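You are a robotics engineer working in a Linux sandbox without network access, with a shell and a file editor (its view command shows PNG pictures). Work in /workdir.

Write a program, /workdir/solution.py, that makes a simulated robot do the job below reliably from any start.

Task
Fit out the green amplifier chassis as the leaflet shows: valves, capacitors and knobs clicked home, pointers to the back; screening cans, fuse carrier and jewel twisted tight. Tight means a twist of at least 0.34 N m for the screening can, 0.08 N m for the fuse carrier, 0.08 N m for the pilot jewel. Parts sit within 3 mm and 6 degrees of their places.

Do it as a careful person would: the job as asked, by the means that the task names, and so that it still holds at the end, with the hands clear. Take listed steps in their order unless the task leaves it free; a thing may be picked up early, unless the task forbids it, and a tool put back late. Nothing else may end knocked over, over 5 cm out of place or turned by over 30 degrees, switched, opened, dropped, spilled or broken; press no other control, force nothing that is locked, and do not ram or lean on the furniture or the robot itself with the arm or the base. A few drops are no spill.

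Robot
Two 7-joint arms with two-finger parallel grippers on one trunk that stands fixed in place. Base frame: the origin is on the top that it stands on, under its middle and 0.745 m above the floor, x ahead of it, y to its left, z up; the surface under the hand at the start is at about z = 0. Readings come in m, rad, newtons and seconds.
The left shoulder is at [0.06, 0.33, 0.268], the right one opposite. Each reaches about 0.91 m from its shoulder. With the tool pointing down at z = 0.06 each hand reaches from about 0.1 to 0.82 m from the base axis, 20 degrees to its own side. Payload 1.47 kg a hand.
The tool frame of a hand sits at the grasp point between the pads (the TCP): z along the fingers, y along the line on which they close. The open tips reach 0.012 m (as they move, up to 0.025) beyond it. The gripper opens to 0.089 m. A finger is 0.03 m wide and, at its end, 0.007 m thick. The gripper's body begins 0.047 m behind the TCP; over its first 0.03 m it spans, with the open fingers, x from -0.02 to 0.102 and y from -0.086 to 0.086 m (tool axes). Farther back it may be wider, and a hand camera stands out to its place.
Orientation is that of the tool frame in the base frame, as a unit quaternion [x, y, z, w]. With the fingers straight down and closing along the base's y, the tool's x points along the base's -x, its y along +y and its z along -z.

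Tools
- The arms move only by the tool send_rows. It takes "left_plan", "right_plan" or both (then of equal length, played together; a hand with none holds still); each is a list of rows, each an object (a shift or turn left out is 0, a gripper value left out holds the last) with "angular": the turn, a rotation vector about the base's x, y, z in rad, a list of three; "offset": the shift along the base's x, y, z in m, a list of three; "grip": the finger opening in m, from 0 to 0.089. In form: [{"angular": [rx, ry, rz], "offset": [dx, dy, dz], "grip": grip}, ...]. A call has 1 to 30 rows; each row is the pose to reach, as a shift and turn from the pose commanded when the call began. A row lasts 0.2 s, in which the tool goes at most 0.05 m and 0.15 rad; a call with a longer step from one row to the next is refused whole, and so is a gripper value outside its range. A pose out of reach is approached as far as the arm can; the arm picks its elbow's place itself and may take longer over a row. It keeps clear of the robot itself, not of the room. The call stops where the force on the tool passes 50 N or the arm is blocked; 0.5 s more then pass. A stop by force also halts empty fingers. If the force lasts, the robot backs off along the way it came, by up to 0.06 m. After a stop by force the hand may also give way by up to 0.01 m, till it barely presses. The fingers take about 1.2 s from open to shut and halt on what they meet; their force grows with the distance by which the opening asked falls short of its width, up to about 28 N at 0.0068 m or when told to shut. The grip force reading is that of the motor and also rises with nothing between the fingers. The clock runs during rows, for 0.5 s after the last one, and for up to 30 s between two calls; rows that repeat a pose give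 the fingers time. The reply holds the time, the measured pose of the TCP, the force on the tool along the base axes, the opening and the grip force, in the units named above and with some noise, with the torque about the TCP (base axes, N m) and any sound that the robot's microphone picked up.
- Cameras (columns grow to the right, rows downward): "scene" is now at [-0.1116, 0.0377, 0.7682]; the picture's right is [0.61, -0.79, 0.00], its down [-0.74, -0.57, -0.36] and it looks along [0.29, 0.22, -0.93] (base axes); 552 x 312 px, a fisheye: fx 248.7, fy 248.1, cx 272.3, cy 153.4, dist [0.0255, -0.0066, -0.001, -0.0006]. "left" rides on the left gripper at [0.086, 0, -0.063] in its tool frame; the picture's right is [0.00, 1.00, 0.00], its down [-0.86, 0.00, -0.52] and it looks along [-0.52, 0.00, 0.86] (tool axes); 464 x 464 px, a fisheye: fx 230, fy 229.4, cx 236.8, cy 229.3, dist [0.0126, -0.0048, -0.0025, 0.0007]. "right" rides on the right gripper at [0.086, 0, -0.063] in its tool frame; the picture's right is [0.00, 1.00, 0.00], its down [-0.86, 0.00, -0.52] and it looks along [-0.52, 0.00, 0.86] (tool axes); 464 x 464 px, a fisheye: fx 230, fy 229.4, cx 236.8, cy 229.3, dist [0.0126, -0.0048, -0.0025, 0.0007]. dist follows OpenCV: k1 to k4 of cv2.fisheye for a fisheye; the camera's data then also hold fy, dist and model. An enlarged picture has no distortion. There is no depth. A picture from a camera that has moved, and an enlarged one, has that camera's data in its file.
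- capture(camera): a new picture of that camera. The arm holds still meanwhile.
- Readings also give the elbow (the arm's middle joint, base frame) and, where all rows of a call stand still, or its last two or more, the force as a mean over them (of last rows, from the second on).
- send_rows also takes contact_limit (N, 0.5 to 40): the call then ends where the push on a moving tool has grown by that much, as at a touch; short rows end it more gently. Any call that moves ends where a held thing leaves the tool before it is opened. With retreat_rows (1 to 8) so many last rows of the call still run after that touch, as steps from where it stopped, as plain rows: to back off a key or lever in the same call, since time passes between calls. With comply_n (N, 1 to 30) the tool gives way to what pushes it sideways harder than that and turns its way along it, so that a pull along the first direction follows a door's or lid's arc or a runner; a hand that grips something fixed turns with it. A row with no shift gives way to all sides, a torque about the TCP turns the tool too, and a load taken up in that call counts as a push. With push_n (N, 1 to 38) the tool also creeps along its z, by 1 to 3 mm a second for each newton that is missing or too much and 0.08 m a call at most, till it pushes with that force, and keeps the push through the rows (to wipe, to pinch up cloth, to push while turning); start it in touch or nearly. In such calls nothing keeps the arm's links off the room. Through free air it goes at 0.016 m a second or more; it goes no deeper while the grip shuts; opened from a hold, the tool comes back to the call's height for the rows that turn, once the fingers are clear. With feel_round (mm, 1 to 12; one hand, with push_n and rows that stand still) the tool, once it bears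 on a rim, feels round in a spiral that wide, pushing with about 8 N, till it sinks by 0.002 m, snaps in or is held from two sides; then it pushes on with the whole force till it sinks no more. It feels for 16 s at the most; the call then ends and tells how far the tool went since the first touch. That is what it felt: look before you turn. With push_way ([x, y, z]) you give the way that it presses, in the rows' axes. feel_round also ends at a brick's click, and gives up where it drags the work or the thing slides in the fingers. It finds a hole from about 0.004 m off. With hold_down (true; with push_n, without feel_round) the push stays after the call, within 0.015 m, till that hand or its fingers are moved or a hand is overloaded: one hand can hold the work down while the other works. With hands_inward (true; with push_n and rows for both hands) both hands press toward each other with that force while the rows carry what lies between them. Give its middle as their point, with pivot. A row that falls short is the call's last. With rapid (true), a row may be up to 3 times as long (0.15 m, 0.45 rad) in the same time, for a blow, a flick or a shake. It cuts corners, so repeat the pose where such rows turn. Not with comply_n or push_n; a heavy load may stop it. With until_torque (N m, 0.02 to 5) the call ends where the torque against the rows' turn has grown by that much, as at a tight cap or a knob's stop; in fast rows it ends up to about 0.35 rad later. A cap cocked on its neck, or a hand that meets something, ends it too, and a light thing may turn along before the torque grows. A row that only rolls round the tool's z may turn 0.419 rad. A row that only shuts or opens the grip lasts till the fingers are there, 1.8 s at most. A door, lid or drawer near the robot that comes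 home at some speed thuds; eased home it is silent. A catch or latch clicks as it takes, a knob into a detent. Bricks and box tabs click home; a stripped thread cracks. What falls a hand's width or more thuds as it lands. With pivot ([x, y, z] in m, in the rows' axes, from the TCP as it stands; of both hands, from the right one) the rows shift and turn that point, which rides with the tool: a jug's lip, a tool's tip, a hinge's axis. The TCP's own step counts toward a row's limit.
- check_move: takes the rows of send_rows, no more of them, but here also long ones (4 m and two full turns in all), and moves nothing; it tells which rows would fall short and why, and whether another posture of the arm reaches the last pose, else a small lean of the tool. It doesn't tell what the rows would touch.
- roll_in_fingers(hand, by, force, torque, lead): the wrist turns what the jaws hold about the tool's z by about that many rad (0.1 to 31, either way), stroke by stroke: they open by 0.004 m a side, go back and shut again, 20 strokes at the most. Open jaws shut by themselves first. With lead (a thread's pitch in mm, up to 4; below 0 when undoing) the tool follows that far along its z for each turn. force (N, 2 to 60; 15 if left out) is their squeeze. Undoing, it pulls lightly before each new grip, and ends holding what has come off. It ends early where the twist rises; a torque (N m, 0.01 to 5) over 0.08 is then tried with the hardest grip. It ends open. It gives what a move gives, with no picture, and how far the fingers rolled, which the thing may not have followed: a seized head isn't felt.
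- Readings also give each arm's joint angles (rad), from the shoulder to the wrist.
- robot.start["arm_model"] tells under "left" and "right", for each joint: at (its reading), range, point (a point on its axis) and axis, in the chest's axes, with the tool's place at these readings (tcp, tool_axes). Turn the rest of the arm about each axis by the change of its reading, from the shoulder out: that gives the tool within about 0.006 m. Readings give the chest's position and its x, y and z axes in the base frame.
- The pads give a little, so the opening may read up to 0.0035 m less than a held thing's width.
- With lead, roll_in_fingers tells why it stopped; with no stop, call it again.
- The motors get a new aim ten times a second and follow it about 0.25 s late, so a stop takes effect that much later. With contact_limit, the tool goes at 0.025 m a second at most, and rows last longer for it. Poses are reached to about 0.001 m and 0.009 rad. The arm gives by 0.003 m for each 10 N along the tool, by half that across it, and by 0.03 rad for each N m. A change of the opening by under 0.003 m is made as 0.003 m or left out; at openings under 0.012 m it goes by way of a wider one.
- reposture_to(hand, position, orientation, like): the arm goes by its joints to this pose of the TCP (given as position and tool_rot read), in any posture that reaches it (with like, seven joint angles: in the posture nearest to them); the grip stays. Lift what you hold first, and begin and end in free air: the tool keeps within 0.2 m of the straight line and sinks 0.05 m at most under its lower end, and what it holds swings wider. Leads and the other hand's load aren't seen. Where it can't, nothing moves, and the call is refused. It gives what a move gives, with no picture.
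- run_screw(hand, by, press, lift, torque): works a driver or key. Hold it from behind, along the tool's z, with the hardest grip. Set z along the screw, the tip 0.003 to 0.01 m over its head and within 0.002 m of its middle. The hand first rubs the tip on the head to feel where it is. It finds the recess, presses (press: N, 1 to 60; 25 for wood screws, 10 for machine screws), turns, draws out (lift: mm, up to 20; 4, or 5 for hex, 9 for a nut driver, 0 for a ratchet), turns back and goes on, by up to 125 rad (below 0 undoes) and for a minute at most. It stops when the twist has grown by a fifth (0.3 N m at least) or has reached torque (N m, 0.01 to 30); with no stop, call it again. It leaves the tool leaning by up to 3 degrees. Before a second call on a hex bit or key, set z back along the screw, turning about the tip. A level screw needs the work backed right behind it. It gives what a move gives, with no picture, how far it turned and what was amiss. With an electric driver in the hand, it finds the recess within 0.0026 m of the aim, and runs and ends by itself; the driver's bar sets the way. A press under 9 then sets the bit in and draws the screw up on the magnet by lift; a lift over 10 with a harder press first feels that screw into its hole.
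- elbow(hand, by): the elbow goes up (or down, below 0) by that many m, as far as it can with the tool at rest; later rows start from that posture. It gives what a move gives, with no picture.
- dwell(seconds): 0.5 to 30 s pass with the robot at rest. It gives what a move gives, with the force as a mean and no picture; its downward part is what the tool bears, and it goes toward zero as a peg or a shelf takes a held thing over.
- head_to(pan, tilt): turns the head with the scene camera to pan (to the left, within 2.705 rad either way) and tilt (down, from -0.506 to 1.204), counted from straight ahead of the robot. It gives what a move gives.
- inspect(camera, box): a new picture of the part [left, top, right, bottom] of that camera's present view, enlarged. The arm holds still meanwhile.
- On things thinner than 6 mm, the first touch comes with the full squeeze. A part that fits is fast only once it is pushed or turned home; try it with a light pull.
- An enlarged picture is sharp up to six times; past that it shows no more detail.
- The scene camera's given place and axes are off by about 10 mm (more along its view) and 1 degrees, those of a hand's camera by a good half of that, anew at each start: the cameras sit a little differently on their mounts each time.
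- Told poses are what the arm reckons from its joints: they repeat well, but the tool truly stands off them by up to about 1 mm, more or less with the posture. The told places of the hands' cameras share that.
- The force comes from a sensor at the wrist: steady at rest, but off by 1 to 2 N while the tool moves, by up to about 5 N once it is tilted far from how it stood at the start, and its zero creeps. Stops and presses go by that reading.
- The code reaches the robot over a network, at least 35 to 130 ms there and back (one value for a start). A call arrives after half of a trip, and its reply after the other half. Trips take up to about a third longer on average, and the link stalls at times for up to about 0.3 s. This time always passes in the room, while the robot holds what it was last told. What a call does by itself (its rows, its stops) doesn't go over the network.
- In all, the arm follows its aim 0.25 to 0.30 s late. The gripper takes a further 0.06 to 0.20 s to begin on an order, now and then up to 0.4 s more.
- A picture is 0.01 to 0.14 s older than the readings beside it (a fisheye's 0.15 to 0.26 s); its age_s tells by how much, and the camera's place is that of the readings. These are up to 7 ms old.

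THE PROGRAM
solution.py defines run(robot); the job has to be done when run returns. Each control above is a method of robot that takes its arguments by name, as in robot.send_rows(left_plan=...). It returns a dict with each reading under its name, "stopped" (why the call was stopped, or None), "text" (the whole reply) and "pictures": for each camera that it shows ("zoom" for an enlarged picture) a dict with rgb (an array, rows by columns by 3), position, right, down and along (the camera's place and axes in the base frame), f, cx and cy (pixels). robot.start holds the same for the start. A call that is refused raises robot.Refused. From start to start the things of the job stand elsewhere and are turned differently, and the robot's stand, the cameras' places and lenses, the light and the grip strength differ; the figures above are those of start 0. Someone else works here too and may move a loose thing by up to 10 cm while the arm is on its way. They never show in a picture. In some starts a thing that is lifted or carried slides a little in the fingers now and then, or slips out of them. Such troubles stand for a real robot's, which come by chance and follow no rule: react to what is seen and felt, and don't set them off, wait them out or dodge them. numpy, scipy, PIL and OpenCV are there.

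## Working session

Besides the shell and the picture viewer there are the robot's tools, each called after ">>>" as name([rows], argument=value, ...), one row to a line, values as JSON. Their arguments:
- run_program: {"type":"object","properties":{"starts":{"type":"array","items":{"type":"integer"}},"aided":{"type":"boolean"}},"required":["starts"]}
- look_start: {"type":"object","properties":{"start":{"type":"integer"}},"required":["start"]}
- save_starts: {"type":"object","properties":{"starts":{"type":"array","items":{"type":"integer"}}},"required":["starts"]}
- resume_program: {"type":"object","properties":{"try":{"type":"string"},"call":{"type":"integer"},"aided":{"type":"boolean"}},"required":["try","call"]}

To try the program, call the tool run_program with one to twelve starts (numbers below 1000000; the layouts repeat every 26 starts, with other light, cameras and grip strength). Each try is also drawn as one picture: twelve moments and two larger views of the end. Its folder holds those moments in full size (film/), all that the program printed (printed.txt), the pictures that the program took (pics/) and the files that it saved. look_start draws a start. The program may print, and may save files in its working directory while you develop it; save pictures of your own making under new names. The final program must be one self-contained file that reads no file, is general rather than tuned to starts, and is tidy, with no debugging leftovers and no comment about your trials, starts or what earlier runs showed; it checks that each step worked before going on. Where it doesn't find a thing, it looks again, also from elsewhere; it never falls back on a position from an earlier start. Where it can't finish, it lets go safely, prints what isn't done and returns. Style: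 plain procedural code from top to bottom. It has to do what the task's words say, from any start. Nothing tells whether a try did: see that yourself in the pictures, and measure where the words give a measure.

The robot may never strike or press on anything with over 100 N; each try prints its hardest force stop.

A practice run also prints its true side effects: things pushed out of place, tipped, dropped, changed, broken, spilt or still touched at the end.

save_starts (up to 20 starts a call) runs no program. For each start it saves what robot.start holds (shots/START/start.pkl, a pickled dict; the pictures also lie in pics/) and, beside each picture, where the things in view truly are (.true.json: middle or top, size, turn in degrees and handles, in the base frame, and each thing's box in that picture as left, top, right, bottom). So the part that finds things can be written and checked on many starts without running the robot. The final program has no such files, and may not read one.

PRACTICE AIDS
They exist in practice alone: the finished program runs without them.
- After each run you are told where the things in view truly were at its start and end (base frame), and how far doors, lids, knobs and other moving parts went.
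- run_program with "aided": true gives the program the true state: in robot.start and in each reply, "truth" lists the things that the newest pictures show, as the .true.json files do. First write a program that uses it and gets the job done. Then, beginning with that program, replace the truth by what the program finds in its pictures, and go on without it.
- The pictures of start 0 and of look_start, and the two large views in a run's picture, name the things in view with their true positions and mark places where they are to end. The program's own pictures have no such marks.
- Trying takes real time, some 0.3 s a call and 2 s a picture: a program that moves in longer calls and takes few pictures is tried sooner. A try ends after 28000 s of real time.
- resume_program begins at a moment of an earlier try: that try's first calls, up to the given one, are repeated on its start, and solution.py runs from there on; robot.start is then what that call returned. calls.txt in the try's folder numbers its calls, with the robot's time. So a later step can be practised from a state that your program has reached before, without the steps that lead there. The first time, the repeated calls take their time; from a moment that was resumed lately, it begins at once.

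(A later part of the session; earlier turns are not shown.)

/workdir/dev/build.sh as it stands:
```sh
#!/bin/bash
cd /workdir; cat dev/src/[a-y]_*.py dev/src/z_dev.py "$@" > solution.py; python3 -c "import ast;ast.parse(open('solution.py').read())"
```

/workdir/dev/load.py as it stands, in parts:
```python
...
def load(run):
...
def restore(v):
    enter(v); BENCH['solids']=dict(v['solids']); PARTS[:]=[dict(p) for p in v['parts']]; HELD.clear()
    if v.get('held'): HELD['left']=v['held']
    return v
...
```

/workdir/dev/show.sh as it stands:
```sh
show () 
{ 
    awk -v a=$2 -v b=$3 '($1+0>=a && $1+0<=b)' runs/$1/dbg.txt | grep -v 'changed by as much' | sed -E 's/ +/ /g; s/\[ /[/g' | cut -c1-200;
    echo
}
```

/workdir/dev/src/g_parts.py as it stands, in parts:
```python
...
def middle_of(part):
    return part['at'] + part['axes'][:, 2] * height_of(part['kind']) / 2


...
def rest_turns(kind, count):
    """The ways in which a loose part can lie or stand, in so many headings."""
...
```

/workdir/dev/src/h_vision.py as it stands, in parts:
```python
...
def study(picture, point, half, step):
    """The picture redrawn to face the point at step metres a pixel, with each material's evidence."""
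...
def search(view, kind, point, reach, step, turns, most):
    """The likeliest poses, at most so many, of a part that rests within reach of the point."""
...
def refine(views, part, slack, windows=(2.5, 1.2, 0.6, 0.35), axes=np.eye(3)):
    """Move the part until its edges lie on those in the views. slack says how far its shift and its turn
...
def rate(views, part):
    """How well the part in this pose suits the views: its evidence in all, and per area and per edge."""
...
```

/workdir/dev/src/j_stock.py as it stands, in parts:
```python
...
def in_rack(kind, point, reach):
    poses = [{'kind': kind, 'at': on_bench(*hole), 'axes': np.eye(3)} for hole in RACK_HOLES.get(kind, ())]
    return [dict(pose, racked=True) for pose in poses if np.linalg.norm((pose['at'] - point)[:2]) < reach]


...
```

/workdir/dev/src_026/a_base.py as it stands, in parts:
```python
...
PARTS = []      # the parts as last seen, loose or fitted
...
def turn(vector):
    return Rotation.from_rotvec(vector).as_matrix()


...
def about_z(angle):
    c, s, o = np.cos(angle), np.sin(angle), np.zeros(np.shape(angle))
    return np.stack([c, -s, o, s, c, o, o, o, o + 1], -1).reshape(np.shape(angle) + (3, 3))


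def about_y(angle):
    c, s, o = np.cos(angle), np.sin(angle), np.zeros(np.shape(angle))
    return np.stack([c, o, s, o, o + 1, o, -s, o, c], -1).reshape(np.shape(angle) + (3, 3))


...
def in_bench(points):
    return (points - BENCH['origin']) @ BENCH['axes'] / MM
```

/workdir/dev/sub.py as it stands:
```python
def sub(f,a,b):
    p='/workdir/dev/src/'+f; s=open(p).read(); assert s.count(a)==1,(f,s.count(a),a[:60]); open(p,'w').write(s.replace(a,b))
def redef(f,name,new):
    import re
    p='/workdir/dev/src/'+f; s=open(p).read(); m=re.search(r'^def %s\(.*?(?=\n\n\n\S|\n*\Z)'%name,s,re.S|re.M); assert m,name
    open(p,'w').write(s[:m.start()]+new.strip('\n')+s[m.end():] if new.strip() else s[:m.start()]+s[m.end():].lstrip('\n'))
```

```bash
cd /workdir; grep -n -i -E "small" runs/024_start2/dbg.txt | cut -c1-190 | head -30; . dev/show.sh; show 024_start2 395 432 | cut -c1-190
```

```text
20: 157  170.4   examine 0 small valve [-223.  -75.   49.] sc 1936 col 2.69 sh 0.96 err [ 0.1 -0.3  0. ] tilt 0/0
21: 161  176.2   examine 1 small valve [-223.  -75.   49.] sc 4411 col 1.91 sh 0.91 err [ 0.1 -0.3  0. ] tilt 0/0
22: 165  181.7   examine 0 small valve [-223.   -5.   49.] sc 1323 col 1.33 sh 0.95 err [-0.4  0.2 -0. ] tilt 0/0
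23: 168  185.5   examine 1 small valve [-223.   -5.   49.] sc 2823 col 0.98 sh 0.83 err [-0.3  0.2  0. ] tilt 0/0
24: 171  190.4   examine 2 small valve [-223.   -5.   49.] sc 4157 col 0.87 sh 0.83 err [-0.3  0.1  0. ] tilt 0/0
25: 174  193.9   examine 3 small valve [-223.   -5.   49.] sc 5411 col 0.70 sh 0.83 err [-0.4  0.1  0. ] tilt 0/0
26: 174  193.9   not there: small valve [-223.   -5.   49.]
30: 183  204.6   examine 0 small valve [-223.   65.   49.] sc 1741 col 2.25 sh 0.96 err [ 0.4 -0.4  0. ] tilt 0/0
31: 186  208.1   examine 1 small valve [-223.   65.   49.] sc 4004 col 1.83 sh 0.94 err [ 0.5 -0.4  0. ] tilt 0/0
40: 215  245.3   examine 0 small valve [-36. -94.  72.] sc -1719 col -1.64 sh 0.48 err [-145.7 -118.8   23.4] tilt 90/0
41: 218  249.0   examine 1 small valve [-33. -78.  70.] sc -1449 col -1.06 sh 0.56 err [-136.8 -132.4   20.5] tilt 85/0
42: 218  249.0   not there: small valve [ -37. -101.   72.]
45: 227  260.8   examine 0 small valve [-72. -95.  72.] sc -1744 col -1.63 sh 0.47 err [-120.5  -93.3   23.4] tilt 90/0
46: 230  264.6   examine 1 small valve [-75. -59.  26.] sc 0 col 1.00 sh 1.00 err [ -93.4 -116.5  -23.1] tilt 101/0
47: 230  264.6   not there: small valve [ -71. -101.   72.]
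48: 233  269.1   examine 0 small valve [-131.  -94.   72.] sc -1829 col -1.60 sh 0.43 err [-79.  -52.3  23.4] tilt 90/0
49: 236  273.5   examine 1 small valve [-140.  -82.   72.] sc -2196 col -1.17 sh 0.47 err [-63.7 -54.5  23.4] tilt 90/0
50: 236  273.5   not there: small valve [-133. -101.   72.]
51: 239  277.2   examine 0 small valve [ 18. -95.  72.] sc -1810 col -1.67 sh 0.47 err [-184.6 -157.6   23.4] tilt 90/0
52: 242  280.8   examine 1 small valve [ 19. -96.  74.] sc -4254 col -1.98 sh 0.43 err [-185.7 -157.2   24.6] tilt 97/0
53: 242  280.8   not there: small valve [  19. -100.   72.]
54: 245  285.4   examine 0 small valve [-98. -94.  72.] sc -1754 col -1.62 sh 0.47 err [-102.   -75.4   23.4] tilt 90/0
55: 248  289.9   examine 1 small valve [-96. -95.  72.] sc -3964 col -1.99 sh 0.47 err [-104.   -75.6   22.8] tilt 95/0
56: 248  289.9   not there: small valve [ -98. -100.   72.]
57: 251  293.5   examine 0 small valve [ 52. -94.  72.] sc -1821 col -1.72 sh 0.48 err [-208.1 -181.3   23.4] tilt 90/0
58: 254  296.9   examine 1 small valve [ 55. -96.  74.] sc -3943 col -1.86 sh 0.44 err [-211.  -182.2   24.5] tilt 98/0
59: 254  296.9   not there: small valve [  53. -100.   72.]
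60: 257  300.5   examine 0 small valve [-20. -95.  72.] sc -1845 col -1.73 sh 0.47 err [-157.3 -130.2   23.4] tilt 90/0
61: 260  304.2   examine 1 small valve [-19. -96.  73.] sc -4278 col -2.00 sh 0.43 err [-159.1 -130.6   24.5] tilt 98/0
62: 260  304.2   not there: small valve [ -20. -100.   72.]
 397 444.9 examine 0 small valve [-277. 31. 38.] sc -4077 col -2.83 sh 0.18 err [13.9 62.5 -11.4] tilt 97/0
 401 450.2 examine 1 small valve [-279. 31. 36.] sc -6351 col -2.69 sh 0.21 err [14.9 63.5 -12.5] tilt 103/0
 401 450.2 not there: small valve [-278. 28. 38.]
 404 453.8 examine 0 small valve [-223. -5. 49.] sc 1584 col 1.43 sh 0.94 err [-0.3 0.1 -0. ] tilt 0/0
 407 457.7 examine 1 small valve [-223. -5. 49.] sc 3115 col 1.04 sh 0.84 err [-0.2 0.1 0. ] tilt 0/0
 410 462.6 examine 2 small valve [-223. -5. 49.] sc 4345 col 0.89 sh 0.83 err [-0.2 0. 0. ] tilt 0/0
 413 466.0 examine 3 small valve [-223. -5. 49.] sc 5616 col 0.71 sh 0.84 err [-0.3 0.1 0.1] tilt 0/0
 413 466.0 not there: small valve [-228. 17. 38.]
 417 470.6 examine 0 small valve [-330. 63. 23.] sc -468 col -0.53 sh 0.49 err [123.6 27.7 -25.9] tilt 89/0
 421 475.2 examine 1 small valve [-331. 59. 27.] sc -1487 col -0.90 sh 0.53 err [121.1 31. -21.9] tilt 94/0
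 421 475.2 not there: small valve [-330. 65. 22.]
 421 475.2 STOCK {'knob': 4, 'jewel': 1, 'fuse': 1, 'capacitor': 2, 'small valve': 2, 'can': 3, 'footed valve': 3} unsure [] cpu 167
 421 475.2 STEP knob (128, -62) ref 0 cpu 167
 421 475.2 fit plan [241. -28. 22.] cost 0.1 lean 0
 428 486.8 before knob [241. -28. 23.] sc 3181 col 2.69 sh 0.95 err [0. -0.1 -0.5] tilt 0/0 shift [-0.2 0.2 0. ]
 430 491.8 gripped 13.3 of 12.8 [0.6, -0.3, 0.5] off [-0.27 -0.1 0.36]
```

```bash
cd /workdir; awk '$1>421' runs/024_start2/dbg.txt | grep -i -E "small" | cut -c1-170 | head -30; cat runs/024_start2/printed.txt
```

```text
 671 1010.5 STEP small valve (39, -8) ref 6 cpu 186
 677 1017.4   before small valve [-223.  -75.   49.] sc 2630 col 2.03 sh 0.95 err [ 0.3 -0.5  0.1] tilt 0/0 shift [ 0.1 -0.2  0.1]
 685 1030.4   in hand small valve [ 38.  -9. 128.] sc 783 col -0.38 sh 0.89 err [-1.  -0.1  0.8] tilt 0/0 | moved [-0.9 -0.1 -0.5] rot [0.  0.2 0. ] was sh 0.88 err [-0.1
 692 1043.7 STEP small valve (85, -8) ref 6 cpu 187
 698 1051.2   before small valve [-223.   65.   49.] sc 2115 col 1.50 sh 0.90 err [-0.1 -0.5  0.1] tilt 0/0 shift [-0.6 -0.1  0. ]
 706 1063.6   in hand small valve [ 86.  -9. 129.] sc 1426 col 0.25 sh 0.89 err [-1.5  0.3 -1.4] tilt 6/0 | moved [-1.2 -0.1 -1.2] rot [-0.1  6.6  0. ] was sh 0.89 err [-
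 713 1076.7 STEP small valve (131, -8) ref 6 cpu 188
 786 1130.7   examine 0 small valve [-252.  -11.   37.] sc 3530 col 1.84 sh 0.90 err [-0.1  0.5 -0.6] tilt 90/90
 789 1134.5   examine 1 small valve [-252.  -10.   37.] sc 6874 col 1.97 sh 0.91 err [ 0.1  0.5 -0.6] tilt 90/90
 789 1134.5   rest plan small valve [-252.  -10.   37.] cost 2.0 -> [460.  30.  10.] [-0.4  0.9  0. ]
 793 1140.3   before small valve [-252.  -10.   37.] sc 2896 col 1.70 sh 0.83 err [ 0.1 -0.3 -0.6] tilt 90/90 shift [-0.  -0.8 -0. ]
 806 1162.7   examine 0 small valve [459.  30.  11.] sc 4432 col 2.49 sh 0.92 err [-0.2  0.6  0.7] tilt 96/90
 809 1167.5   examine 1 small valve [459.  30.   8.] sc 7140 col 2.17 sh 0.91 err [-0.2  0.9 -2.1] tilt 94/90
 814 1174.9   before small valve [459.  30.   8.] sc 4594 col 2.64 sh 0.93 err [-0.2  0.8 -2.1] tilt 94/90 shift [ 0.  -0.1  0.1]
 822 1188.6   in hand small valve [127.  -8. 127.] sc 1410 col -0.12 sh 0.95 err [-3.6  0.2  5.2] tilt 4/4 | moved [-1.  -0.   2.8] rot [ 0.   4.4 -0.1] was sh 0.94 err [
All parts are fitted.
```

```bash
cd /workdir; cat > /tmp/e.py <<'E'
exec(open('/workdir/dev/sub.py').read())
redef('g_parts.py','rest_turns','''def rest_turns(kind, count):
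    """The ways in which a loose part can lie or stand, in so many headings."""
    yaws = about_z(np.arange(count) * 2 * np.pi / count)
    if kind == 'knob':
        return np.array([yaw @ turn([lean, 0, 0]) for lean in (0, 1.8, -1.8, np.pi) for yaw in yaws[::2]])
    lying = {'fuse': (np.pi / 2, 1.15), 'jewel': (np.pi / 2, 2.29)}.get(kind, (np.pi / 2,))
    standing = {'footed valve': (), 'small valve': (0,)}.get(kind, (0, np.pi))
    return np.array([yaw @ about_y(lean) for lean in lying for yaw in yaws] + [about_y(lean) for lean in standing])
''')
E
python3 /tmp/e.py; cat > /tmp/b.py <<'E'
exec(open('/workdir/dev/load.py').read())
for run in sorted(glob.glob('/workdir/runs/026_*'))[int(sys.argv[1])::4]:
    L=load(run.split('/')[-1]); out=[]; 
    for v in L:
        if v['tag']!='tile' or v['n']>130: continue
        restore(v); PARTS[:]=[]; kind='small valve'; point=v['point']
        view=study(v,point,0.135,0.0005)
        poses=[p for p in search(view,kind,point,0.092,0.002,rest_turns(kind,24),4) if p['score']>200]
        found=[rate([view],refine([view],p,(0.01,0.01,0.002,0.1,0.1,0.3))) for p in poses]+[rate([view],p) for p in in_rack(kind,point,0.092)]
        out+=[(round(p['score']*(3 if p.get('racked') else 1)),'R' if p.get('racked') else 'S' if p['axes'][2,2]>0.9 else 'l',in_bench(middle_of(p)).round().astype(int).tolist()[:2]) for p in found if p['colour']>0.4 and p['sharp']>0.4 and p['score']>400]
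    print(run[-7:],' '.join('%d%s%s'%o for o in sorted(out,reverse=True)[:22]))
E
(OMP_NUM_THREADS=1 python3 /tmp/b.py 0 > /tmp/o0 &); OMP_NUM_THREADS=1 python3 /tmp/b.py 1 > /tmp/o1; sleep 5; cut -c1-420 /tmp/o0 /tmp/o1
```

```text
start26 6526R[-223, -75] 5133R[-223, 65] 4309l[-347, 102] 4189l[334, 35] 4063l[-248, -127] 4030R[-223, 65] 3659l[356, 38] 3571l[-245, -119] 3562l[-347, 105] 3529l[356, 37] 3332l[-128, -254] 3208R[-224, -5] 3114l[331, 32] 3059l[331, 31] 3006l[-120, -259] 2876S[-221, -77] 2847l[-343, 101] 2745l[-102, -235] 2700l[-206, -130] 2509S[-221, -77] 2435l[307, 53] 2435S[-220, 68]
start36 7350R[-223, -75] 5386R[-224, 65] 4151R[-224, -5] 3932R[-224, 65] 3919l[-323, -228] 3797l[-321, -232] 3557l[-301, 267] 3483l[-319, -229] 3447R[-223, -75] 2960l[-66, -98] 2930l[-36, -99] 2810l[-132, -98] 2670S[415, 17] 2651S[-221, -78] 2582l[-307, -265] 2379S[414, 17] 2320l[-13, -95] 2202l[-90, -99] 2125S[-221, -1] 2080l[37, -100] 2039l[-280, 9] 2022l[-355, -40]
start41 8280R[-223, -75] 5728R[-224, 65] 5075l[-148, -149] 4467l[-209, -150] 4400l[-147, -145] 4203l[-211, -149] 4011R[-224, -5] 3809l[371, 102] 3798R[-224, 65] 3610l[-183, -157] 3590l[410, 14] 3318l[409, 15] 3235l[409, 16] 3185l[371, 103] 3154l[-123, -162] 3087l[-178, -155] 3058l[-128, -98] 2767S[-222, -77] 2726l[120, 143] 2464l[382, 80] 2285l[356, 109] 2208l[385, 78]
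start27 9002R[-224, -75] 6021R[-224, 65] 5832R[-224, -5] 5638R[-224, 65] 5084R[-224, -75] 4258l[-365, 26] 4234l[-368, 25] 4216l[-114, -158] 4177l[-112, -156] 4133l[-310, -158] 3927l[-315, -159] 3825l[-315, -159] 3589l[-104, -156] 3261l[291, -45] 3123S[-222, -77] 2998l[269, -51] 2946l[-323, -127] 2663l[-132, -101] 2437l[296, -48] 2396l[-37, -100] 2388S[-221, -1] 2331S[429, 23]
start38 9192R[-223, -75] 7356R[-223, 65] 7165R[-223, 65] 7038R[-224, -5] 6833R[-223, -75] 4729l[-101, -134] 4425l[-291, -157] 4349l[-291, -157] 3572l[234, 112] 3570l[-133, -97] 3542l[-258, 190] 3517l[-289, -157] 3490l[-136, -97] 3446l[-258, 189] 3370l[-259, 190] 3310l[-101, -98] 3243l[211, 98] 3210l[-104, -135] 3155S[-222, -77] 3152l[384, -41] 3064l[214, 98] 3038l[-38, -96]
start42 8228R[-224, -75] 7052R[-224, 65] 7030R[-224, -5] 6917R[-224, 65] 5648R[-224, -75] 3983l[-336, -161] 3908l[-232, 177] 3877l[-226, 183] 3714l[-334, -164] 3643l[-278, -251] 3610l[-279, -257] 3587l[-229, 176] 3529l[2, 128] 3474l[380, -54] 3379l[-335, -164] 3334l[7, 128] 3230l[-37, -99] 3127l[-327, -170] 3062l[-66, -100] 2978l[205, -44] 2920l[193, -17] 2920S[-221, -78]
```

```bash
cd /workdir; dev/build.sh; rm -rf dev/src_030; cp -r dev/src dev/src_030; OMP_NUM_THREADS=1 timeout 300 python3 dev/mock.py 8,0 9,1 10,0,3 | cut -c1-200
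```

```text
8 0 None 17s 96 |knF0|knF0|knF22|knrF0|je|fuF45|carF52|carF52|smF0|smF0|smF0|caF0|caF60|caF60|foF52|foF60|foF52
9 1 None 18s 99 r|knF0|knF0|knF8|knrF0|je|fuF60|caF38|carF52|smF0|smF0|smF0|caF60|caF60|caF60|foF60|forF60|forF60
10 0 3 18s 95 r|knF0|knF0|knF8|knrrF0|je|fuF60|caF0|caF53|smF0|smF0|smF0|caF60|carF52|carF52|foF0|foF52|forF60
```

>>> run_program(starts=[45,46,47,48,49,50,51,30,28,29,31,33], aided=true)

```text
start 45: the program ran to its end; ended at 1327 s after 787 calls; force stops 0; side effects: none; picture: runs/030_start45/film.png
truly, at the start (base frame, m): brown-footed valve middle [0.736, 0.335, 0.016], turned -42.0 degrees; black-footed valve middle [0.658, 0.459, 0.06], turned -135.0 degrees; black-footed valve middle [0.457, 0.521, 0.022], turned 88.0 degrees; small glass valve middle [0.66, 0.361, 0.049], turned -135.0 degrees; screening can middle [0.425, -0.058, 0.015], turned 128.0 degrees; small glass valve middle [0.61, 0.411, 0.049], turned -135.0 degrees; screening can middle [0.185, -0.148, 0.015], turned 82.0 degrees; small glass valve middle [0.561, 0.46, 0.049], turned -135.0 degrees; screening can middle [0.273, 0.125, 0.027], turned -52.0 degrees; tall can capacitor middle [0.734, 0.464, 0.03], turned -131.0 degrees; tall can capacitor middle [0.894, 0.398, 0.018], turned 141.0 degrees; pointer knob middle [0.271, 0.062, 0.023], turned -20.0 degrees; pointer knob middle [0.175, 0.014, 0.023], turned 23.0 degrees; pointer knob middle [0.267, -0.073, 0.023], turned -155.0 degrees; pointer knob middle [0.242, 0.247, 0.023], turned -15.0 degrees; fuse carrier middle [0.164, 0.245, 0.012], turned 157.0 degrees
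truly, at the end (base frame, m): brown-footed valve middle [0.539, 0.345, 0.109], turned -160.0 degrees; black-footed valve middle [0.462, 0.266, 0.109], turned -135.0 degrees; black-footed valve middle [0.501, 0.306, 0.109], turned 87.0 degrees; small glass valve middle [0.358, 0.163, 0.098], turned -91.0 degrees; screening can middle [0.358, 0.163, 0.099], turned 53.0 degrees; screening can middle [0.39, 0.195, 0.099], turned 62.0 degrees; screening can middle [0.423, 0.228, 0.099], turned -35.0 degrees; tall can capacitor middle [0.479, 0.199, 0.098], turned 15.0 degrees; tall can capacitor middle [0.518, 0.238, 0.098], turned -20.0 degrees; pointer knob middle [0.358, 0.235, 0.076], turned -135.0 degrees; pointer knob middle [0.324, 0.201, 0.076], turned -135.0 degrees; pointer knob middle [0.391, 0.269, 0.076], turned -135.0 degrees; pointer knob middle [0.425, 0.303, 0.076], turned -135.0 degrees; fuse carrier middle [0.504, 0.385, 0.081], turned 133.0 degrees; pilot jewel middle [0.464, 0.345, 0.078], turned 160.0 degrees
All parts are fitted.

start 46: the program ran to its end; ended at 1261 s after 752 calls; force stops 0; side effects: none; picture: runs/030_start46/film.png
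truly, at the start (base frame, m): brown-footed valve middle [0.803, 0.397, 0.023], turned -4.0 degrees; black-footed valve middle [0.559, 0.606, 0.023], turned 88.0 degrees; black-footed valve middle [0.374, 0.481, 0.016], turned 100.0 degrees; small glass valve middle [0.66, 0.361, 0.049], turned -135.0 degrees; screening can middle [0.516, 0.067, 0.015], turned 133.0 degrees; small glass valve middle [0.61, 0.411, 0.049], turned -135.0 degrees; screening can middle [0.275, 0.042, 0.027], turned -100.0 degrees; small glass valve middle [0.561, 0.46, 0.049], turned -135.0 degrees; screening can middle [0.124, 0.105, 0.027], turned 104.0 degrees; tall can capacitor middle [0.771, 0.261, 0.018], turned 98.0 degrees; tall can capacitor middle [0.799, 0.468, 0.029], turned 148.0 degrees; pointer knob middle [0.152, -0.032, 0.011], turned 22.0 degrees; pointer knob middle [0.216, -0.057, 0.023], turned -152.0 degrees; pointer knob middle [0.302, -0.052, 0.023], turned 107.0 degrees; pointer knob middle [0.305, 0.273, 0.023], turned 100.0 degrees; fuse carrier middle [0.303, 0.338, 0.012], turned -115.0 degrees
truly, at the end (base frame, m): brown-footed valve middle [0.54, 0.344, 0.109], turned 83.0 degrees; black-footed valve middle [0.501, 0.306, 0.109], turned 99.0 degrees; black-footed valve middle [0.462, 0.267, 0.109], turned -16.0 degrees; screening can middle [0.423, 0.228, 0.099], turned 176.0 degrees; screening can middle [0.39, 0.195, 0.099], turned -154.0 degrees; screening can middle [0.358, 0.163, 0.099], turned 108.0 degrees; tall can capacitor middle [0.479, 0.199, 0.098], turned -113.0 degrees; tall can capacitor middle [0.518, 0.238, 0.098], turned -84.0 degrees; pointer knob middle [0.425, 0.303, 0.076], turned -135.0 degrees; pointer knob middle [0.324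, 0.201, 0.076], turned -135.0 degrees; pointer knob middle [0.358, 0.235, 0.076], turned -135.0 degrees; pointer knob middle [0.391, 0.269, 0.076], turned -135.0 degrees; fuse carrier middle [0.504, 0.385, 0.081], turned 139.0 degrees; pilot jewel middle [0.464, 0.345, 0.078], turned 55.0 degrees
All parts are fitted.

start 47: the program ran to its end; ended at 1264 s after 764 calls; force stops 0; side effects: none; picture: runs/030_start47/film.png
truly, at the start (base frame, m): brown-footed valve middle [0.708, 0.409, 0.06], turned -135.0 degrees; black-footed valve middle [0.484, 0.467, 0.028], turned 174.0 degrees; black-footed valve middle [0.557, 0.568, 0.027], turned -81.0 degrees; small glass valve middle [0.66, 0.361, 0.049], turned -135.0 degrees; screening can middle [0.451, 0.04, 0.021], turned 3.0 degrees; small glass valve middle [0.61, 0.411, 0.049], turned -135.0 degrees; screening can middle [0.213, -0.104, 0.021], turned 120.0 degrees; small glass valve middle [0.561, 0.46, 0.049], turned -135.0 degrees; screening can middle [0.243, 0.236, 0.026], turned -114.0 degrees; tall can capacitor middle [0.814, 0.623, 0.018], turned -113.0 degrees; tall can capacitor middle [0.788, 0.462, 0.029], turned 171.0 degrees; pointer knob middle [0.292, -0.069, 0.023], turned 29.0 degrees; pointer knob middle [0.22, 0.082, 0.023], turned -7.0 degrees; pointer knob middle [0.335, -0.033, 0.023], turned 149.0 degrees; pointer knob middle [0.118, 0.101, 0.023], turned 121.0 degrees; fuse carrier middle [0.166, 0.248, 0.016], turned 146.0 degrees
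truly, at the end (base frame, m): brown-footed valve middle [0.539, 0.344, 0.109], turned 0.0 degrees; black-footed valve middle [0.501, 0.306, 0.109], turned 90.0 degrees; black-footed valve middle [0.462, 0.267, 0.109], turned 93.0 degrees; small glass valve middle [0.423, 0.228, 0.098], turned -91.0 degrees; screening can middle [0.423, 0.228, 0.099], turned -34.0 degrees; small glass valve middle [0.358, 0.163, 0.098], turned -90.0 degrees; screening can middle [0.39, 0.195, 0.099], turned 27.0 degrees; small glass valve middle [0.39, 0.195, 0.098], turned -136.0 degrees; screening can middle [0.358, 0.163, 0.099], turned 133.0 degrees; tall can capacitor middle [0.518, 0.238, 0.098], turned -91.0 degrees; tall can capacitor middle [0.479, 0.199, 0.098], turned 8.0 degrees; pointer knob middle [0.391, 0.269, 0.076], turned -135.0 degrees; pointer knob middle [0.357, 0.235, 0.076], turned -135.0 degrees; pointer knob middle [0.323, 0.201, 0.076], turned -135.0 degrees; pointer knob middle [0.425, 0.303, 0.076], turned -135.0 degrees; fuse carrier middle [0.503, 0.385, 0.081], turned 73.0 degrees
All parts are fitted.

start 48: the program ran to its end; ended at 1136 s after 673 calls; force stops 0; side effects: none; picture: runs/030_start48/film.png
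truly, at the start (base frame, m): brown-footed valve middle [0.734, 0.284, 0.016], turned -78.0 degrees; black-footed valve middle [0.501, 0.491, 0.028], turned -21.0 degrees; black-footed valve middle [0.403, 0.48, 0.018], turned 120.0 degrees; small glass valve middle [0.66, 0.361, 0.049], turned -135.0 degrees; screening can middle [0.438, -0.013, 0.015], turned -45.0 degrees; small glass valve middle [0.61, 0.411, 0.049], turned -135.0 degrees; screening can middle [0.225, 0.061, 0.027], turned -69.0 degrees; small glass valve middle [0.561, 0.46, 0.049], turned -135.0 degrees; screening can middle [0.311, 0.339, 0.025], turned 176.0 degrees; tall can capacitor middle [0.793, 0.445, 0.029], turned 110.0 degrees; tall can capacitor middle [0.719, 0.504, 0.03], turned -113.0 degrees; pointer knob middle [0.267, 0.021, 0.023], turned -119.0 degrees; pointer knob middle [0.198, -0.049, 0.023], turned 55.0 degrees; pointer knob middle [0.305, -0.032, 0.023], turned 123.0 degrees; pointer knob middle [0.115, 0.188, 0.011], turned -118.0 degrees; fuse carrier middle [0.191, 0.186, 0.024], turned 38.0 degrees
truly, at the end (base frame, m): brown-footed valve middle [0.54, 0.345, 0.109], turned -85.0 degrees; black-footed valve middle [0.501, 0.307, 0.11], turned 111.0 degrees; black-footed valve middle [0.462, 0.267, 0.109], turned 104.0 degrees; small glass valve middle [0.358, 0.163, 0.098], turned -74.0 degrees; screening can middle [0.423, 0.228, 0.099], turned -116.0 degrees; screening can middle [0.358, 0.163, 0.099], turned 132.0 degrees; screening can middle [0.39, 0.195, 0.099], turned 125.0 degrees; tall can capacitor middle [0.479, 0.199, 0.098], turned -95.0 degrees; tall can capacitor middle [0.518, 0.238, 0.098], turned -125.0 degrees; pointer knob middle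 [0.358, 0.235, 0.076], turned -135.0 degrees; pointer knob middle [0.391, 0.269, 0.076], turned -135.0 degrees; pointer knob middle [0.324, 0.201, 0.076], turned -135.0 degrees; pointer knob middle [0.425, 0.303, 0.076], turned -135.0 degrees; fuse carrier middle [0.504, 0.385, 0.081], turned 95.0 degrees; pilot jewel middle [0.464, 0.345, 0.078], turned 5.0 degrees
All parts are fitted.

start 49: the program ran to its end; ended at 1189 s after 680 calls; force stops 0; side effects: none; picture: runs/030_start49/film.png
truly, at the start (base frame, m): brown-footed valve middle [0.929, 0.328, 0.016], turned -50.0 degrees; black-footed valve middle [0.658, 0.459, 0.06], turned -135.0 degrees; black-footed valve middle [0.505, 0.632, 0.016], turned -34.0 degrees; small glass valve middle [0.66, 0.361, 0.049], turned -135.0 degrees; screening can middle [0.605, 0.187, 0.015], turned -44.0 degrees; small glass valve middle [0.61, 0.411, 0.049], turned -135.0 degrees; screening can middle [0.234, -0.068, 0.026], turned -173.0 degrees; small glass valve middle [0.561, 0.46, 0.049], turned -135.0 degrees; screening can middle [0.191, 0.303, 0.015], turned -94.0 degrees; tall can capacitor middle [0.861, 0.387, 0.018], turned -175.0 degrees; tall can capacitor middle [0.693, 0.508, 0.03], turned 46.0 degrees; pointer knob middle [0.305, -0.041, 0.023], turned -61.0 degrees; pointer knob middle [0.172, -0.004, 0.023], turned -169.0 degrees; pointer knob middle [0.307, 0.099, 0.023], turned -25.0 degrees; pointer knob middle [0.283, 0.305, 0.023], turned 63.0 degrees; fuse carrier middle [0.118, 0.19, 0.012], turned 31.0 degrees
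truly, at the end (base frame, m): brown-footed valve middle [0.54, 0.344, 0.109], turned -58.0 degrees; black-footed valve middle [0.462, 0.267, 0.109], turned -105.0 degrees; black-footed valve middle [0.501, 0.306, 0.109], turned -138.0 degrees; screening can middle [0.605, 0.187, 0.015], turned -44.0 degrees; small glass valve middle [0.391, 0.195, 0.098], turned -60.0 degrees; screening can middle [0.423, 0.228, 0.099], turned -50.0 degrees; small glass valve middle [0.358, 0.163, 0.098], turned -135.0 degrees; screening can middle [0.391, 0.195, 0.099], turned -3.0 degrees; tall can capacitor middle [0.479, 0.199, 0.098], turned -19.0 degrees; tall can capacitor middle [0.519, 0.238, 0.098], turned -93.0 degrees; pointer knob middle [0.358, 0.235, 0.076], turned -135.0 degrees; pointer knob middle [0.324, 0.201, 0.076], turned -135.0 degrees; pointer knob middle [0.392, 0.269, 0.076], turned -135.0 degrees; pointer knob middle [0.426, 0.303, 0.076], turned -135.0 degrees; fuse carrier middle [0.504, 0.385, 0.081], turned 113.0 degrees; pilot jewel middle [0.464, 0.345, 0.078], turned 112.0 degrees
Not done: a screening can

start 50: the program ran to its end; ended at 1269 s after 747 calls; force stops 0; side effects: none; picture: runs/030_start50/film.png
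truly, at the start (base frame, m): brown-footed valve middle [0.672, 0.531, 0.028], turned -109.0 degrees; black-footed valve middle [0.456, 0.545, 0.016], turned 163.0 degrees; black-footed valve middle [0.412, 0.402, 0.028], turned 117.0 degrees; small glass valve middle [0.66, 0.361, 0.049], turned -135.0 degrees; screening can middle [0.422, -0.048, 0.015], turned 105.0 degrees; small glass valve middle [0.61, 0.411, 0.049], turned -135.0 degrees; screening can middle [0.234, -0.081, 0.026], turned -164.0 degrees; small glass valve middle [0.561, 0.46, 0.049], turned -135.0 degrees; screening can middle [0.193, 0.276, 0.015], turned -25.0 degrees; tall can capacitor middle [0.906, 0.413, 0.018], turned 167.0 degrees; tall can capacitor middle [0.75, 0.311, 0.017], turned -45.0 degrees; pointer knob middle [0.284, -0.038, 0.023], turned -44.0 degrees; pointer knob middle [0.203, 0.03, 0.023], turned -165.0 degrees; pointer knob middle [0.181, -0.034, 0.023], turned 46.0 degrees; pointer knob middle [0.257, 0.228, 0.023], turned 145.0 degrees; fuse carrier middle [0.024, 0.205, 0.012], turned 130.0 degrees
truly, at the end (base frame, m): brown-footed valve middle [0.54, 0.345, 0.109], turned 126.0 degrees; black-footed valve middle [0.462, 0.267, 0.109], turned -99.0 degrees; black-footed valve middle [0.501, 0.305, 0.109], turned 109.0 degrees; screening can middle [0.39, 0.195, 0.099], turned -31.0 degrees; small glass valve middle [0.358, 0.163, 0.098], turned -135.0 degrees; screening can middle [0.423, 0.228, 0.099], turned 36.0 degrees; screening can middle [0.358, 0.163, 0.099], turned 146.0 degrees; tall can capacitor middle [0.519, 0.238, 0.098], turned -97.0 degrees; tall can capacitor middle [0.479, 0.199, 0.098], turned 63.0 degrees; pointer knob middle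 [0.324, 0.201, 0.076], turned -135.0 degrees; pointer knob middle [0.358, 0.235, 0.076], turned -135.0 degrees; pointer knob middle [0.392, 0.269, 0.076], turned -135.0 degrees; pointer knob middle [0.426, 0.303, 0.076], turned -135.0 degrees; fuse carrier middle [0.504, 0.385, 0.081], turned -20.0 degrees; pilot jewel middle [0.464, 0.345, 0.078], turned 28.0 degrees
The footed valve slipped out of the fingers.
All parts are fitted.

start 51: the program ran to its end; ended at 1195 s after 719 calls; force stops 0; side effects: none; picture: runs/030_start51/film.png
truly, at the start (base frame, m): brown-footed valve middle [0.846, 0.495, 0.016], turned 64.0 degrees; black-footed valve middle [0.402, 0.393, 0.028], turned 137.0 degrees; black-footed valve middle [0.5, 0.492, 0.028], turned 117.0 degrees; small glass valve middle [0.66, 0.361, 0.049], turned -135.0 degrees; screening can middle [0.59, 0.156, 0.014], turned -4.0 degrees; small glass valve middle [0.61, 0.411, 0.049], turned -135.0 degrees; screening can middle [0.191, 0.027, 0.026], turned 111.0 degrees; small glass valve middle [0.561, 0.46, 0.049], turned -135.0 degrees; screening can middle [0.252, 0.33, 0.015], turned -33.0 degrees; tall can capacitor middle [0.757, 0.514, 0.029], turned 129.0 degrees; tall can capacitor middle [0.683, 0.517, 0.03], turned -128.0 degrees; pointer knob middle [0.386, -0.039, 0.009], turned -55.0 degrees; pointer knob middle [0.286, -0.033, 0.023], turned 93.0 degrees; pointer knob middle [0.293, 0.146, 0.023], turned 10.0 degrees; pointer knob middle [0.276, 0.246, 0.023], turned 170.0 degrees; fuse carrier middle [0.147, 0.159, 0.024], turned 87.0 degrees
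truly, at the end (base frame, m): brown-footed valve middle [0.54, 0.345, 0.109], turned -142.0 degrees; black-footed valve middle [0.501, 0.305, 0.109], turned 81.0 degrees; black-footed valve middle [0.462, 0.267, 0.109], turned 86.0 degrees; small glass valve middle [0.358, 0.163, 0.098], turned -74.0 degrees; screening can middle [0.423, 0.228, 0.099], turned -156.0 degrees; screening can middle [0.391, 0.195, 0.099], turned 126.0 degrees; screening can middle [0.358, 0.163, 0.099], turned 131.0 degrees; tall can capacitor middle [0.519, 0.238, 0.098], turned -135.0 degrees; tall can capacitor middle [0.479, 0.199, 0.098], turned -100.0 degrees; pointer knob middle [0.426, 0.303, 0.076], turned -135.0 degrees; pointer knob middle [0.324, 0.201, 0.076], turned -135.0 degrees; pointer knob middle [0.392, 0.269, 0.076], turned -135.0 degrees; pointer knob middle [0.358, 0.235, 0.076], turned -135.0 degrees; fuse carrier middle [0.504, 0.385, 0.081], turned 176.0 degrees; pilot jewel middle [0.464, 0.345, 0.078], turned -104.0 degrees
All parts are fitted.

start 30: the program ran to its end; ended at 1472 s after 845 calls; force stops 0; side effects: none; picture: runs/030_start30/film.png
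truly, at the start (base frame, m): brown-footed valve middle [0.822, 0.273, 0.016], turned -37.0 degrees; black-footed valve middle [0.426, 0.456, 0.026], turned 168.0 degrees; black-footed valve middle [0.564, 0.567, 0.027], turned 82.0 degrees; small glass valve middle [0.66, 0.361, 0.049], turned -135.0 degrees; screening can middle [0.542, 0.105, 0.015], turned -88.0 degrees; small glass valve middle [0.61, 0.411, 0.049], turned -135.0 degrees; screening can middle [0.335, 0.122, 0.027], turned 41.0 degrees; small glass valve middle [0.561, 0.46, 0.049], turned -135.0 degrees; screening can middle [0.315, 0.278, 0.027], turned -89.0 degrees; tall can capacitor middle [0.755, 0.513, 0.029], turned -111.0 degrees; tall can capacitor middle [0.737, 0.458, 0.029], turned -148.0 degrees; pointer knob middle [0.229, -0.066, 0.023], turned -148.0 degrees; pointer knob middle [0.225, 0.058, 0.023], turned -103.0 degrees; pointer knob middle [0.32, 0.0, 0.023], turned 149.0 degrees; pointer knob middle [0.09, 0.153, 0.011], turned -90.0 degrees; fuse carrier middle [0.277, 0.343, 0.012], turned -26.0 degrees
truly, at the end (base frame, m): brown-footed valve middle [0.54, 0.344, 0.109], turned -161.0 degrees; black-footed valve middle [0.501, 0.305, 0.109], turned 77.0 degrees; black-footed valve middle [0.462, 0.267, 0.109], turned 98.0 degrees; screening can middle [0.423, 0.228, 0.099], turned 149.0 degrees; screening can middle [0.39, 0.195, 0.099], turned 63.0 degrees; screening can middle [0.358, 0.163, 0.099], turned 174.0 degrees; tall can capacitor middle [0.518, 0.238, 0.098], turned 173.0 degrees; tall can capacitor middle [0.479, 0.199, 0.098], turned -79.0 degrees; pointer knob middle [0.391, 0.269, 0.076], turned -135.0 degrees; pointer knob middle [0.323,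 0.201, 0.076], turned -135.0 degrees; pointer knob middle [0.357, 0.235, 0.076], turned -135.0 degrees; pointer knob middle [0.425, 0.303, 0.076], turned -135.0 degrees; fuse carrier middle [0.504, 0.385, 0.081], turned 116.0 degrees; pilot jewel middle [0.464, 0.345, 0.078], turned -171.0 degrees
All parts are fitted.

start 28: the program ran to its end; ended at 1353 s after 795 calls; force stops 0; side effects: none; picture: runs/030_start28/film.png
truly, at the start (base frame, m): brown-footed valve middle [0.843, 0.646, 0.016], turned -138.0 degrees; black-footed valve middle [0.694, 0.494, 0.06], turned -135.0 degrees; black-footed valve middle [0.412, 0.575, 0.016], turned 159.0 degrees; small glass valve middle [0.695, 0.397, 0.049], turned -135.0 degrees; screening can middle [0.407, 0.052, 0.026], turned -169.0 degrees; small glass valve middle [0.646, 0.446, 0.049], turned -135.0 degrees; screening can middle [0.339, 0.015, 0.027], turned -123.0 degrees; small glass valve middle [0.596, 0.496, 0.049], turned -135.0 degrees; screening can middle [0.181, 0.325, 0.015], turned 94.0 degrees; tall can capacitor middle [0.841, 0.443, 0.026], turned -37.0 degrees; tall can capacitor middle [0.795, 0.513, 0.029], turned 148.0 degrees; pointer knob middle [0.345, -0.067, 0.009], turned -38.0 degrees; pointer knob middle [0.29, -0.032, 0.023], turned 128.0 degrees; pointer knob middle [0.303, 0.136, 0.023], turned -49.0 degrees; pointer knob middle [0.169, 0.142, 0.023], turned -46.0 degrees; fuse carrier middle [0.192, 0.056, 0.023], turned -52.0 degrees
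truly, at the end (base frame, m): brown-footed valve middle [0.575, 0.38, 0.109], turned 103.0 degrees; black-footed valve middle [0.497, 0.302, 0.109], turned -30.0 degrees; black-footed valve middle [0.536, 0.342, 0.11], turned 84.0 degrees; small glass valve middle [0.393, 0.198, 0.098], turned -60.0 degrees; screening can middle [0.426, 0.231, 0.099], turned 134.0 degrees; small glass valve middle [0.426, 0.231, 0.098], turned -135.0 degrees; screening can middle [0.458, 0.263, 0.099], turned 119.0 degrees; small glass valve middle [0.458, 0.263, 0.098], turned -135.0 degrees; screening can middle [0.393, 0.198, 0.099], turned 119.0 degrees; tall can capacitor middle [0.554, 0.274, 0.098], turned -173.0 degrees; tall can capacitor middle [0.514, 0.234, 0.098], turned -104.0 degrees; pointer knob middle [0.461, 0.338, 0.076], turned -135.0 degrees; pointer knob middle [0.427, 0.304, 0.076], turned -136.0 degrees; pointer knob middle [0.359, 0.237, 0.076], turned -135.0 degrees; pointer knob middle [0.393, 0.271, 0.076], turned -135.0 degrees; fuse carrier middle [0.539, 0.42, 0.081], turned 103.0 degrees
All parts are fitted.

start 29: the program ran to its end; ended at 2734 s after 2022 calls; force stops 0; side effects: none; picture: runs/030_start29/film.png
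truly, at the start (base frame, m): brown-footed valve middle [0.872, 0.532, 0.016], turned -142.0 degrees; black-footed valve middle [0.658, 0.459, 0.06], turned -135.0 degrees; black-footed valve middle [0.462, 0.51, 0.023], turned 97.0 degrees; small glass valve middle [0.66, 0.361, 0.049], turned -135.0 degrees; screening can middle [0.531, 0.109, 0.015], turned -76.0 degrees; small glass valve middle [0.61, 0.411, 0.049], turned -135.0 degrees; screening can middle [0.33, -0.03, 0.027], turned -69.0 degrees; small glass valve middle [0.561, 0.46, 0.049], turned -135.0 degrees; screening can middle [0.209, 0.327, 0.015], turned -21.0 degrees; tall can capacitor middle [0.818, 0.236, 0.018], turned -63.0 degrees; tall can capacitor middle [0.717, 0.587, 0.025], turned 58.0 degrees; pointer knob middle [0.214, -0.091, 0.011], turned 30.0 degrees; pointer knob middle [0.275, -0.071, 0.023], turned -135.0 degrees; pointer knob middle [0.225, 0.079, 0.023], turned -127.0 degrees; pointer knob middle [0.099, 0.178, 0.011], turned 14.0 degrees; fuse carrier middle [0.252, 0.47, 0.012], turned -72.0 degrees
truly, at the end (base frame, m): brown-footed valve middle [0.54, 0.344, 0.109], turned 91.0 degrees; black-footed valve middle [0.462, 0.266, 0.109], turned -135.0 degrees; black-footed valve middle [0.305, -0.023, 0.027], turned -56.0 degrees; small glass valve middle [0.358, 0.162, 0.098], turned -73.0 degrees; screening can middle [0.423, 0.228, 0.099], turned 116.0 degrees; screening can middle [0.48, -0.272, 0.014], turned -51.0 degrees; screening can middle [0.39, 0.195, 0.099], turned -116.0 degrees; tall can capacitor middle [0.479, 0.199, 0.098], turned 32.0 degrees; tall can capacitor middle [0.518, 0.238, 0.098], turned -87.0 degrees; pointer knob middle [0.425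, 0.303, 0.076], turned -135.0 degrees; pointer knob middle [0.324, 0.201, 0.076], turned -135.0 degrees; pointer knob middle [0.358, 0.235, 0.076], turned -135.0 degrees; pointer knob middle [0.392, 0.269, 0.076], turned -135.0 degrees; fuse carrier middle [0.504, 0.385, 0.081], turned -171.0 degrees; pilot jewel middle [0.464, 0.345, 0.078], turned -55.0 degrees
Not done: a screening can, a black-footed valve

start 31: the program ran to its end; ended at 1345 s after 819 calls; force stops 0; side effects: none; picture: runs/030_start31/film.png
truly, at the start (base frame, m): brown-footed valve middle [0.739, 0.463, 0.028], turned 44.0 degrees; black-footed valve middle [0.393, 0.393, 0.028], turned 14.0 degrees; black-footed valve middle [0.442, 0.453, 0.027], turned 107.0 degrees; small glass valve middle [0.66, 0.361, 0.049], turned -135.0 degrees; screening can middle [0.545, 0.117, 0.014], turned 87.0 degrees; small glass valve middle [0.61, 0.411, 0.049], turned -135.0 degrees; screening can middle [0.339, 0.082, 0.027], turned -16.0 degrees; small glass valve middle [0.561, 0.46, 0.049], turned -135.0 degrees; screening can middle [0.256, 0.212, 0.027], turned -68.0 degrees; tall can capacitor middle [0.84, 0.456, 0.018], turned -71.0 degrees; tall can capacitor middle [0.719, 0.542, 0.029], turned 69.0 degrees; pointer knob middle [0.236, 0.045, 0.023], turned -143.0 degrees; pointer knob middle [0.196, -0.043, 0.023], turned -80.0 degrees; pointer knob middle [0.142, -0.019, 0.011], turned -130.0 degrees; pointer knob middle [0.066, 0.116, 0.009], turned 100.0 degrees; fuse carrier middle [0.242, 0.311, 0.012], turned -134.0 degrees
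truly, at the end (base frame, m): brown-footed valve middle [0.54, 0.345, 0.109], turned -148.0 degrees; black-footed valve middle [0.501, 0.306, 0.109], turned 66.0 degrees; black-footed valve middle [0.462, 0.267, 0.109], turned 138.0 degrees; small glass valve middle [0.358, 0.163, 0.098], turned -90.0 degrees; screening can middle [0.423, 0.228, 0.099], turned 144.0 degrees; screening can middle [0.39, 0.195, 0.099], turned 126.0 degrees; screening can middle [0.358, 0.163, 0.099], turned 110.0 degrees; tall can capacitor middle [0.479, 0.199, 0.098], turned -75.0 degrees; tall can capacitor middle [0.518, 0.238, 0.098], turned -86.0 degrees; pointer knob middle [0.324, 0.201, 0.076], turned -135.0 degrees; pointer knob middle [0.358, 0.235, 0.076], turned -134.0 degrees; pointer knob middle [0.392, 0.269, 0.076], turned -135.0 degrees; pointer knob middle [0.425, 0.303, 0.076], turned -135.0 degrees; fuse carrier middle [0.504, 0.385, 0.081], turned 124.0 degrees; pilot jewel middle [0.464, 0.345, 0.078], turned -22.0 degrees
All parts are fitted.

start 33: the program ran to its end; ended at 1301 s after 788 calls; force stops 0; side effects: none; picture: runs/030_start33/film.png
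truly, at the start (base frame, m): brown-footed valve middle [0.738, 0.469, 0.028], turned -165.0 degrees; black-footed valve middle [0.414, 0.456, 0.024], turned 93.0 degrees; black-footed valve middle [0.609, 0.508, 0.06], turned -135.0 degrees; small glass valve middle [0.66, 0.361, 0.049], turned -135.0 degrees; screening can middle [0.603, 0.181, 0.017], turned -73.0 degrees; small glass valve middle [0.61, 0.411, 0.049], turned -135.0 degrees; screening can middle [0.065, -0.05, 0.015], turned -161.0 degrees; small glass valve middle [0.561, 0.46, 0.049], turned -135.0 degrees; screening can middle [0.057, 0.125, 0.015], turned 159.0 degrees; tall can capacitor middle [0.798, 0.401, 0.026], turned -62.0 degrees; tall can capacitor middle [0.726, 0.596, 0.017], turned 85.0 degrees; pointer knob middle [0.331, -0.03, 0.023], turned -146.0 degrees; pointer knob middle [0.268, -0.083, 0.023], turned -5.0 degrees; pointer knob middle [0.178, 0.023, 0.023], turned -35.0 degrees; pointer knob middle [0.302, 0.358, 0.011], turned -109.0 degrees; fuse carrier middle [0.143, 0.135, 0.024], turned 92.0 degrees
truly, at the end (base frame, m): brown-footed valve middle [0.54, 0.345, 0.109], turned 121.0 degrees; black-footed valve middle [0.501, 0.306, 0.109], turned 65.0 degrees; black-footed valve middle [0.462, 0.266, 0.109], turned -135.0 degrees; small glass valve middle [0.358, 0.163, 0.098], turned -75.0 degrees; screening can middle [0.423, 0.228, 0.099], turned -1.0 degrees; screening can middle [0.39, 0.195, 0.099], turned 82.0 degrees; screening can middle [0.358, 0.163, 0.099], turned -130.0 degrees; tall can capacitor middle [0.518, 0.238, 0.098], turned -97.0 degrees; tall can capacitor middle [0.479, 0.199, 0.098], turned 175.0 degrees; pointer knob middle [0.324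, 0.201, 0.076], turned -135.0 degrees; pointer knob middle [0.358, 0.235, 0.076], turned -135.0 degrees; pointer knob middle [0.425, 0.303, 0.076], turned -135.0 degrees; pointer knob middle [0.391, 0.269, 0.076], turned -135.0 degrees; fuse carrier middle [0.504, 0.385, 0.081], turned 141.0 degrees; pilot jewel middle [0.464, 0.345, 0.078], turned -100.0 degrees
All parts are fitted.
```

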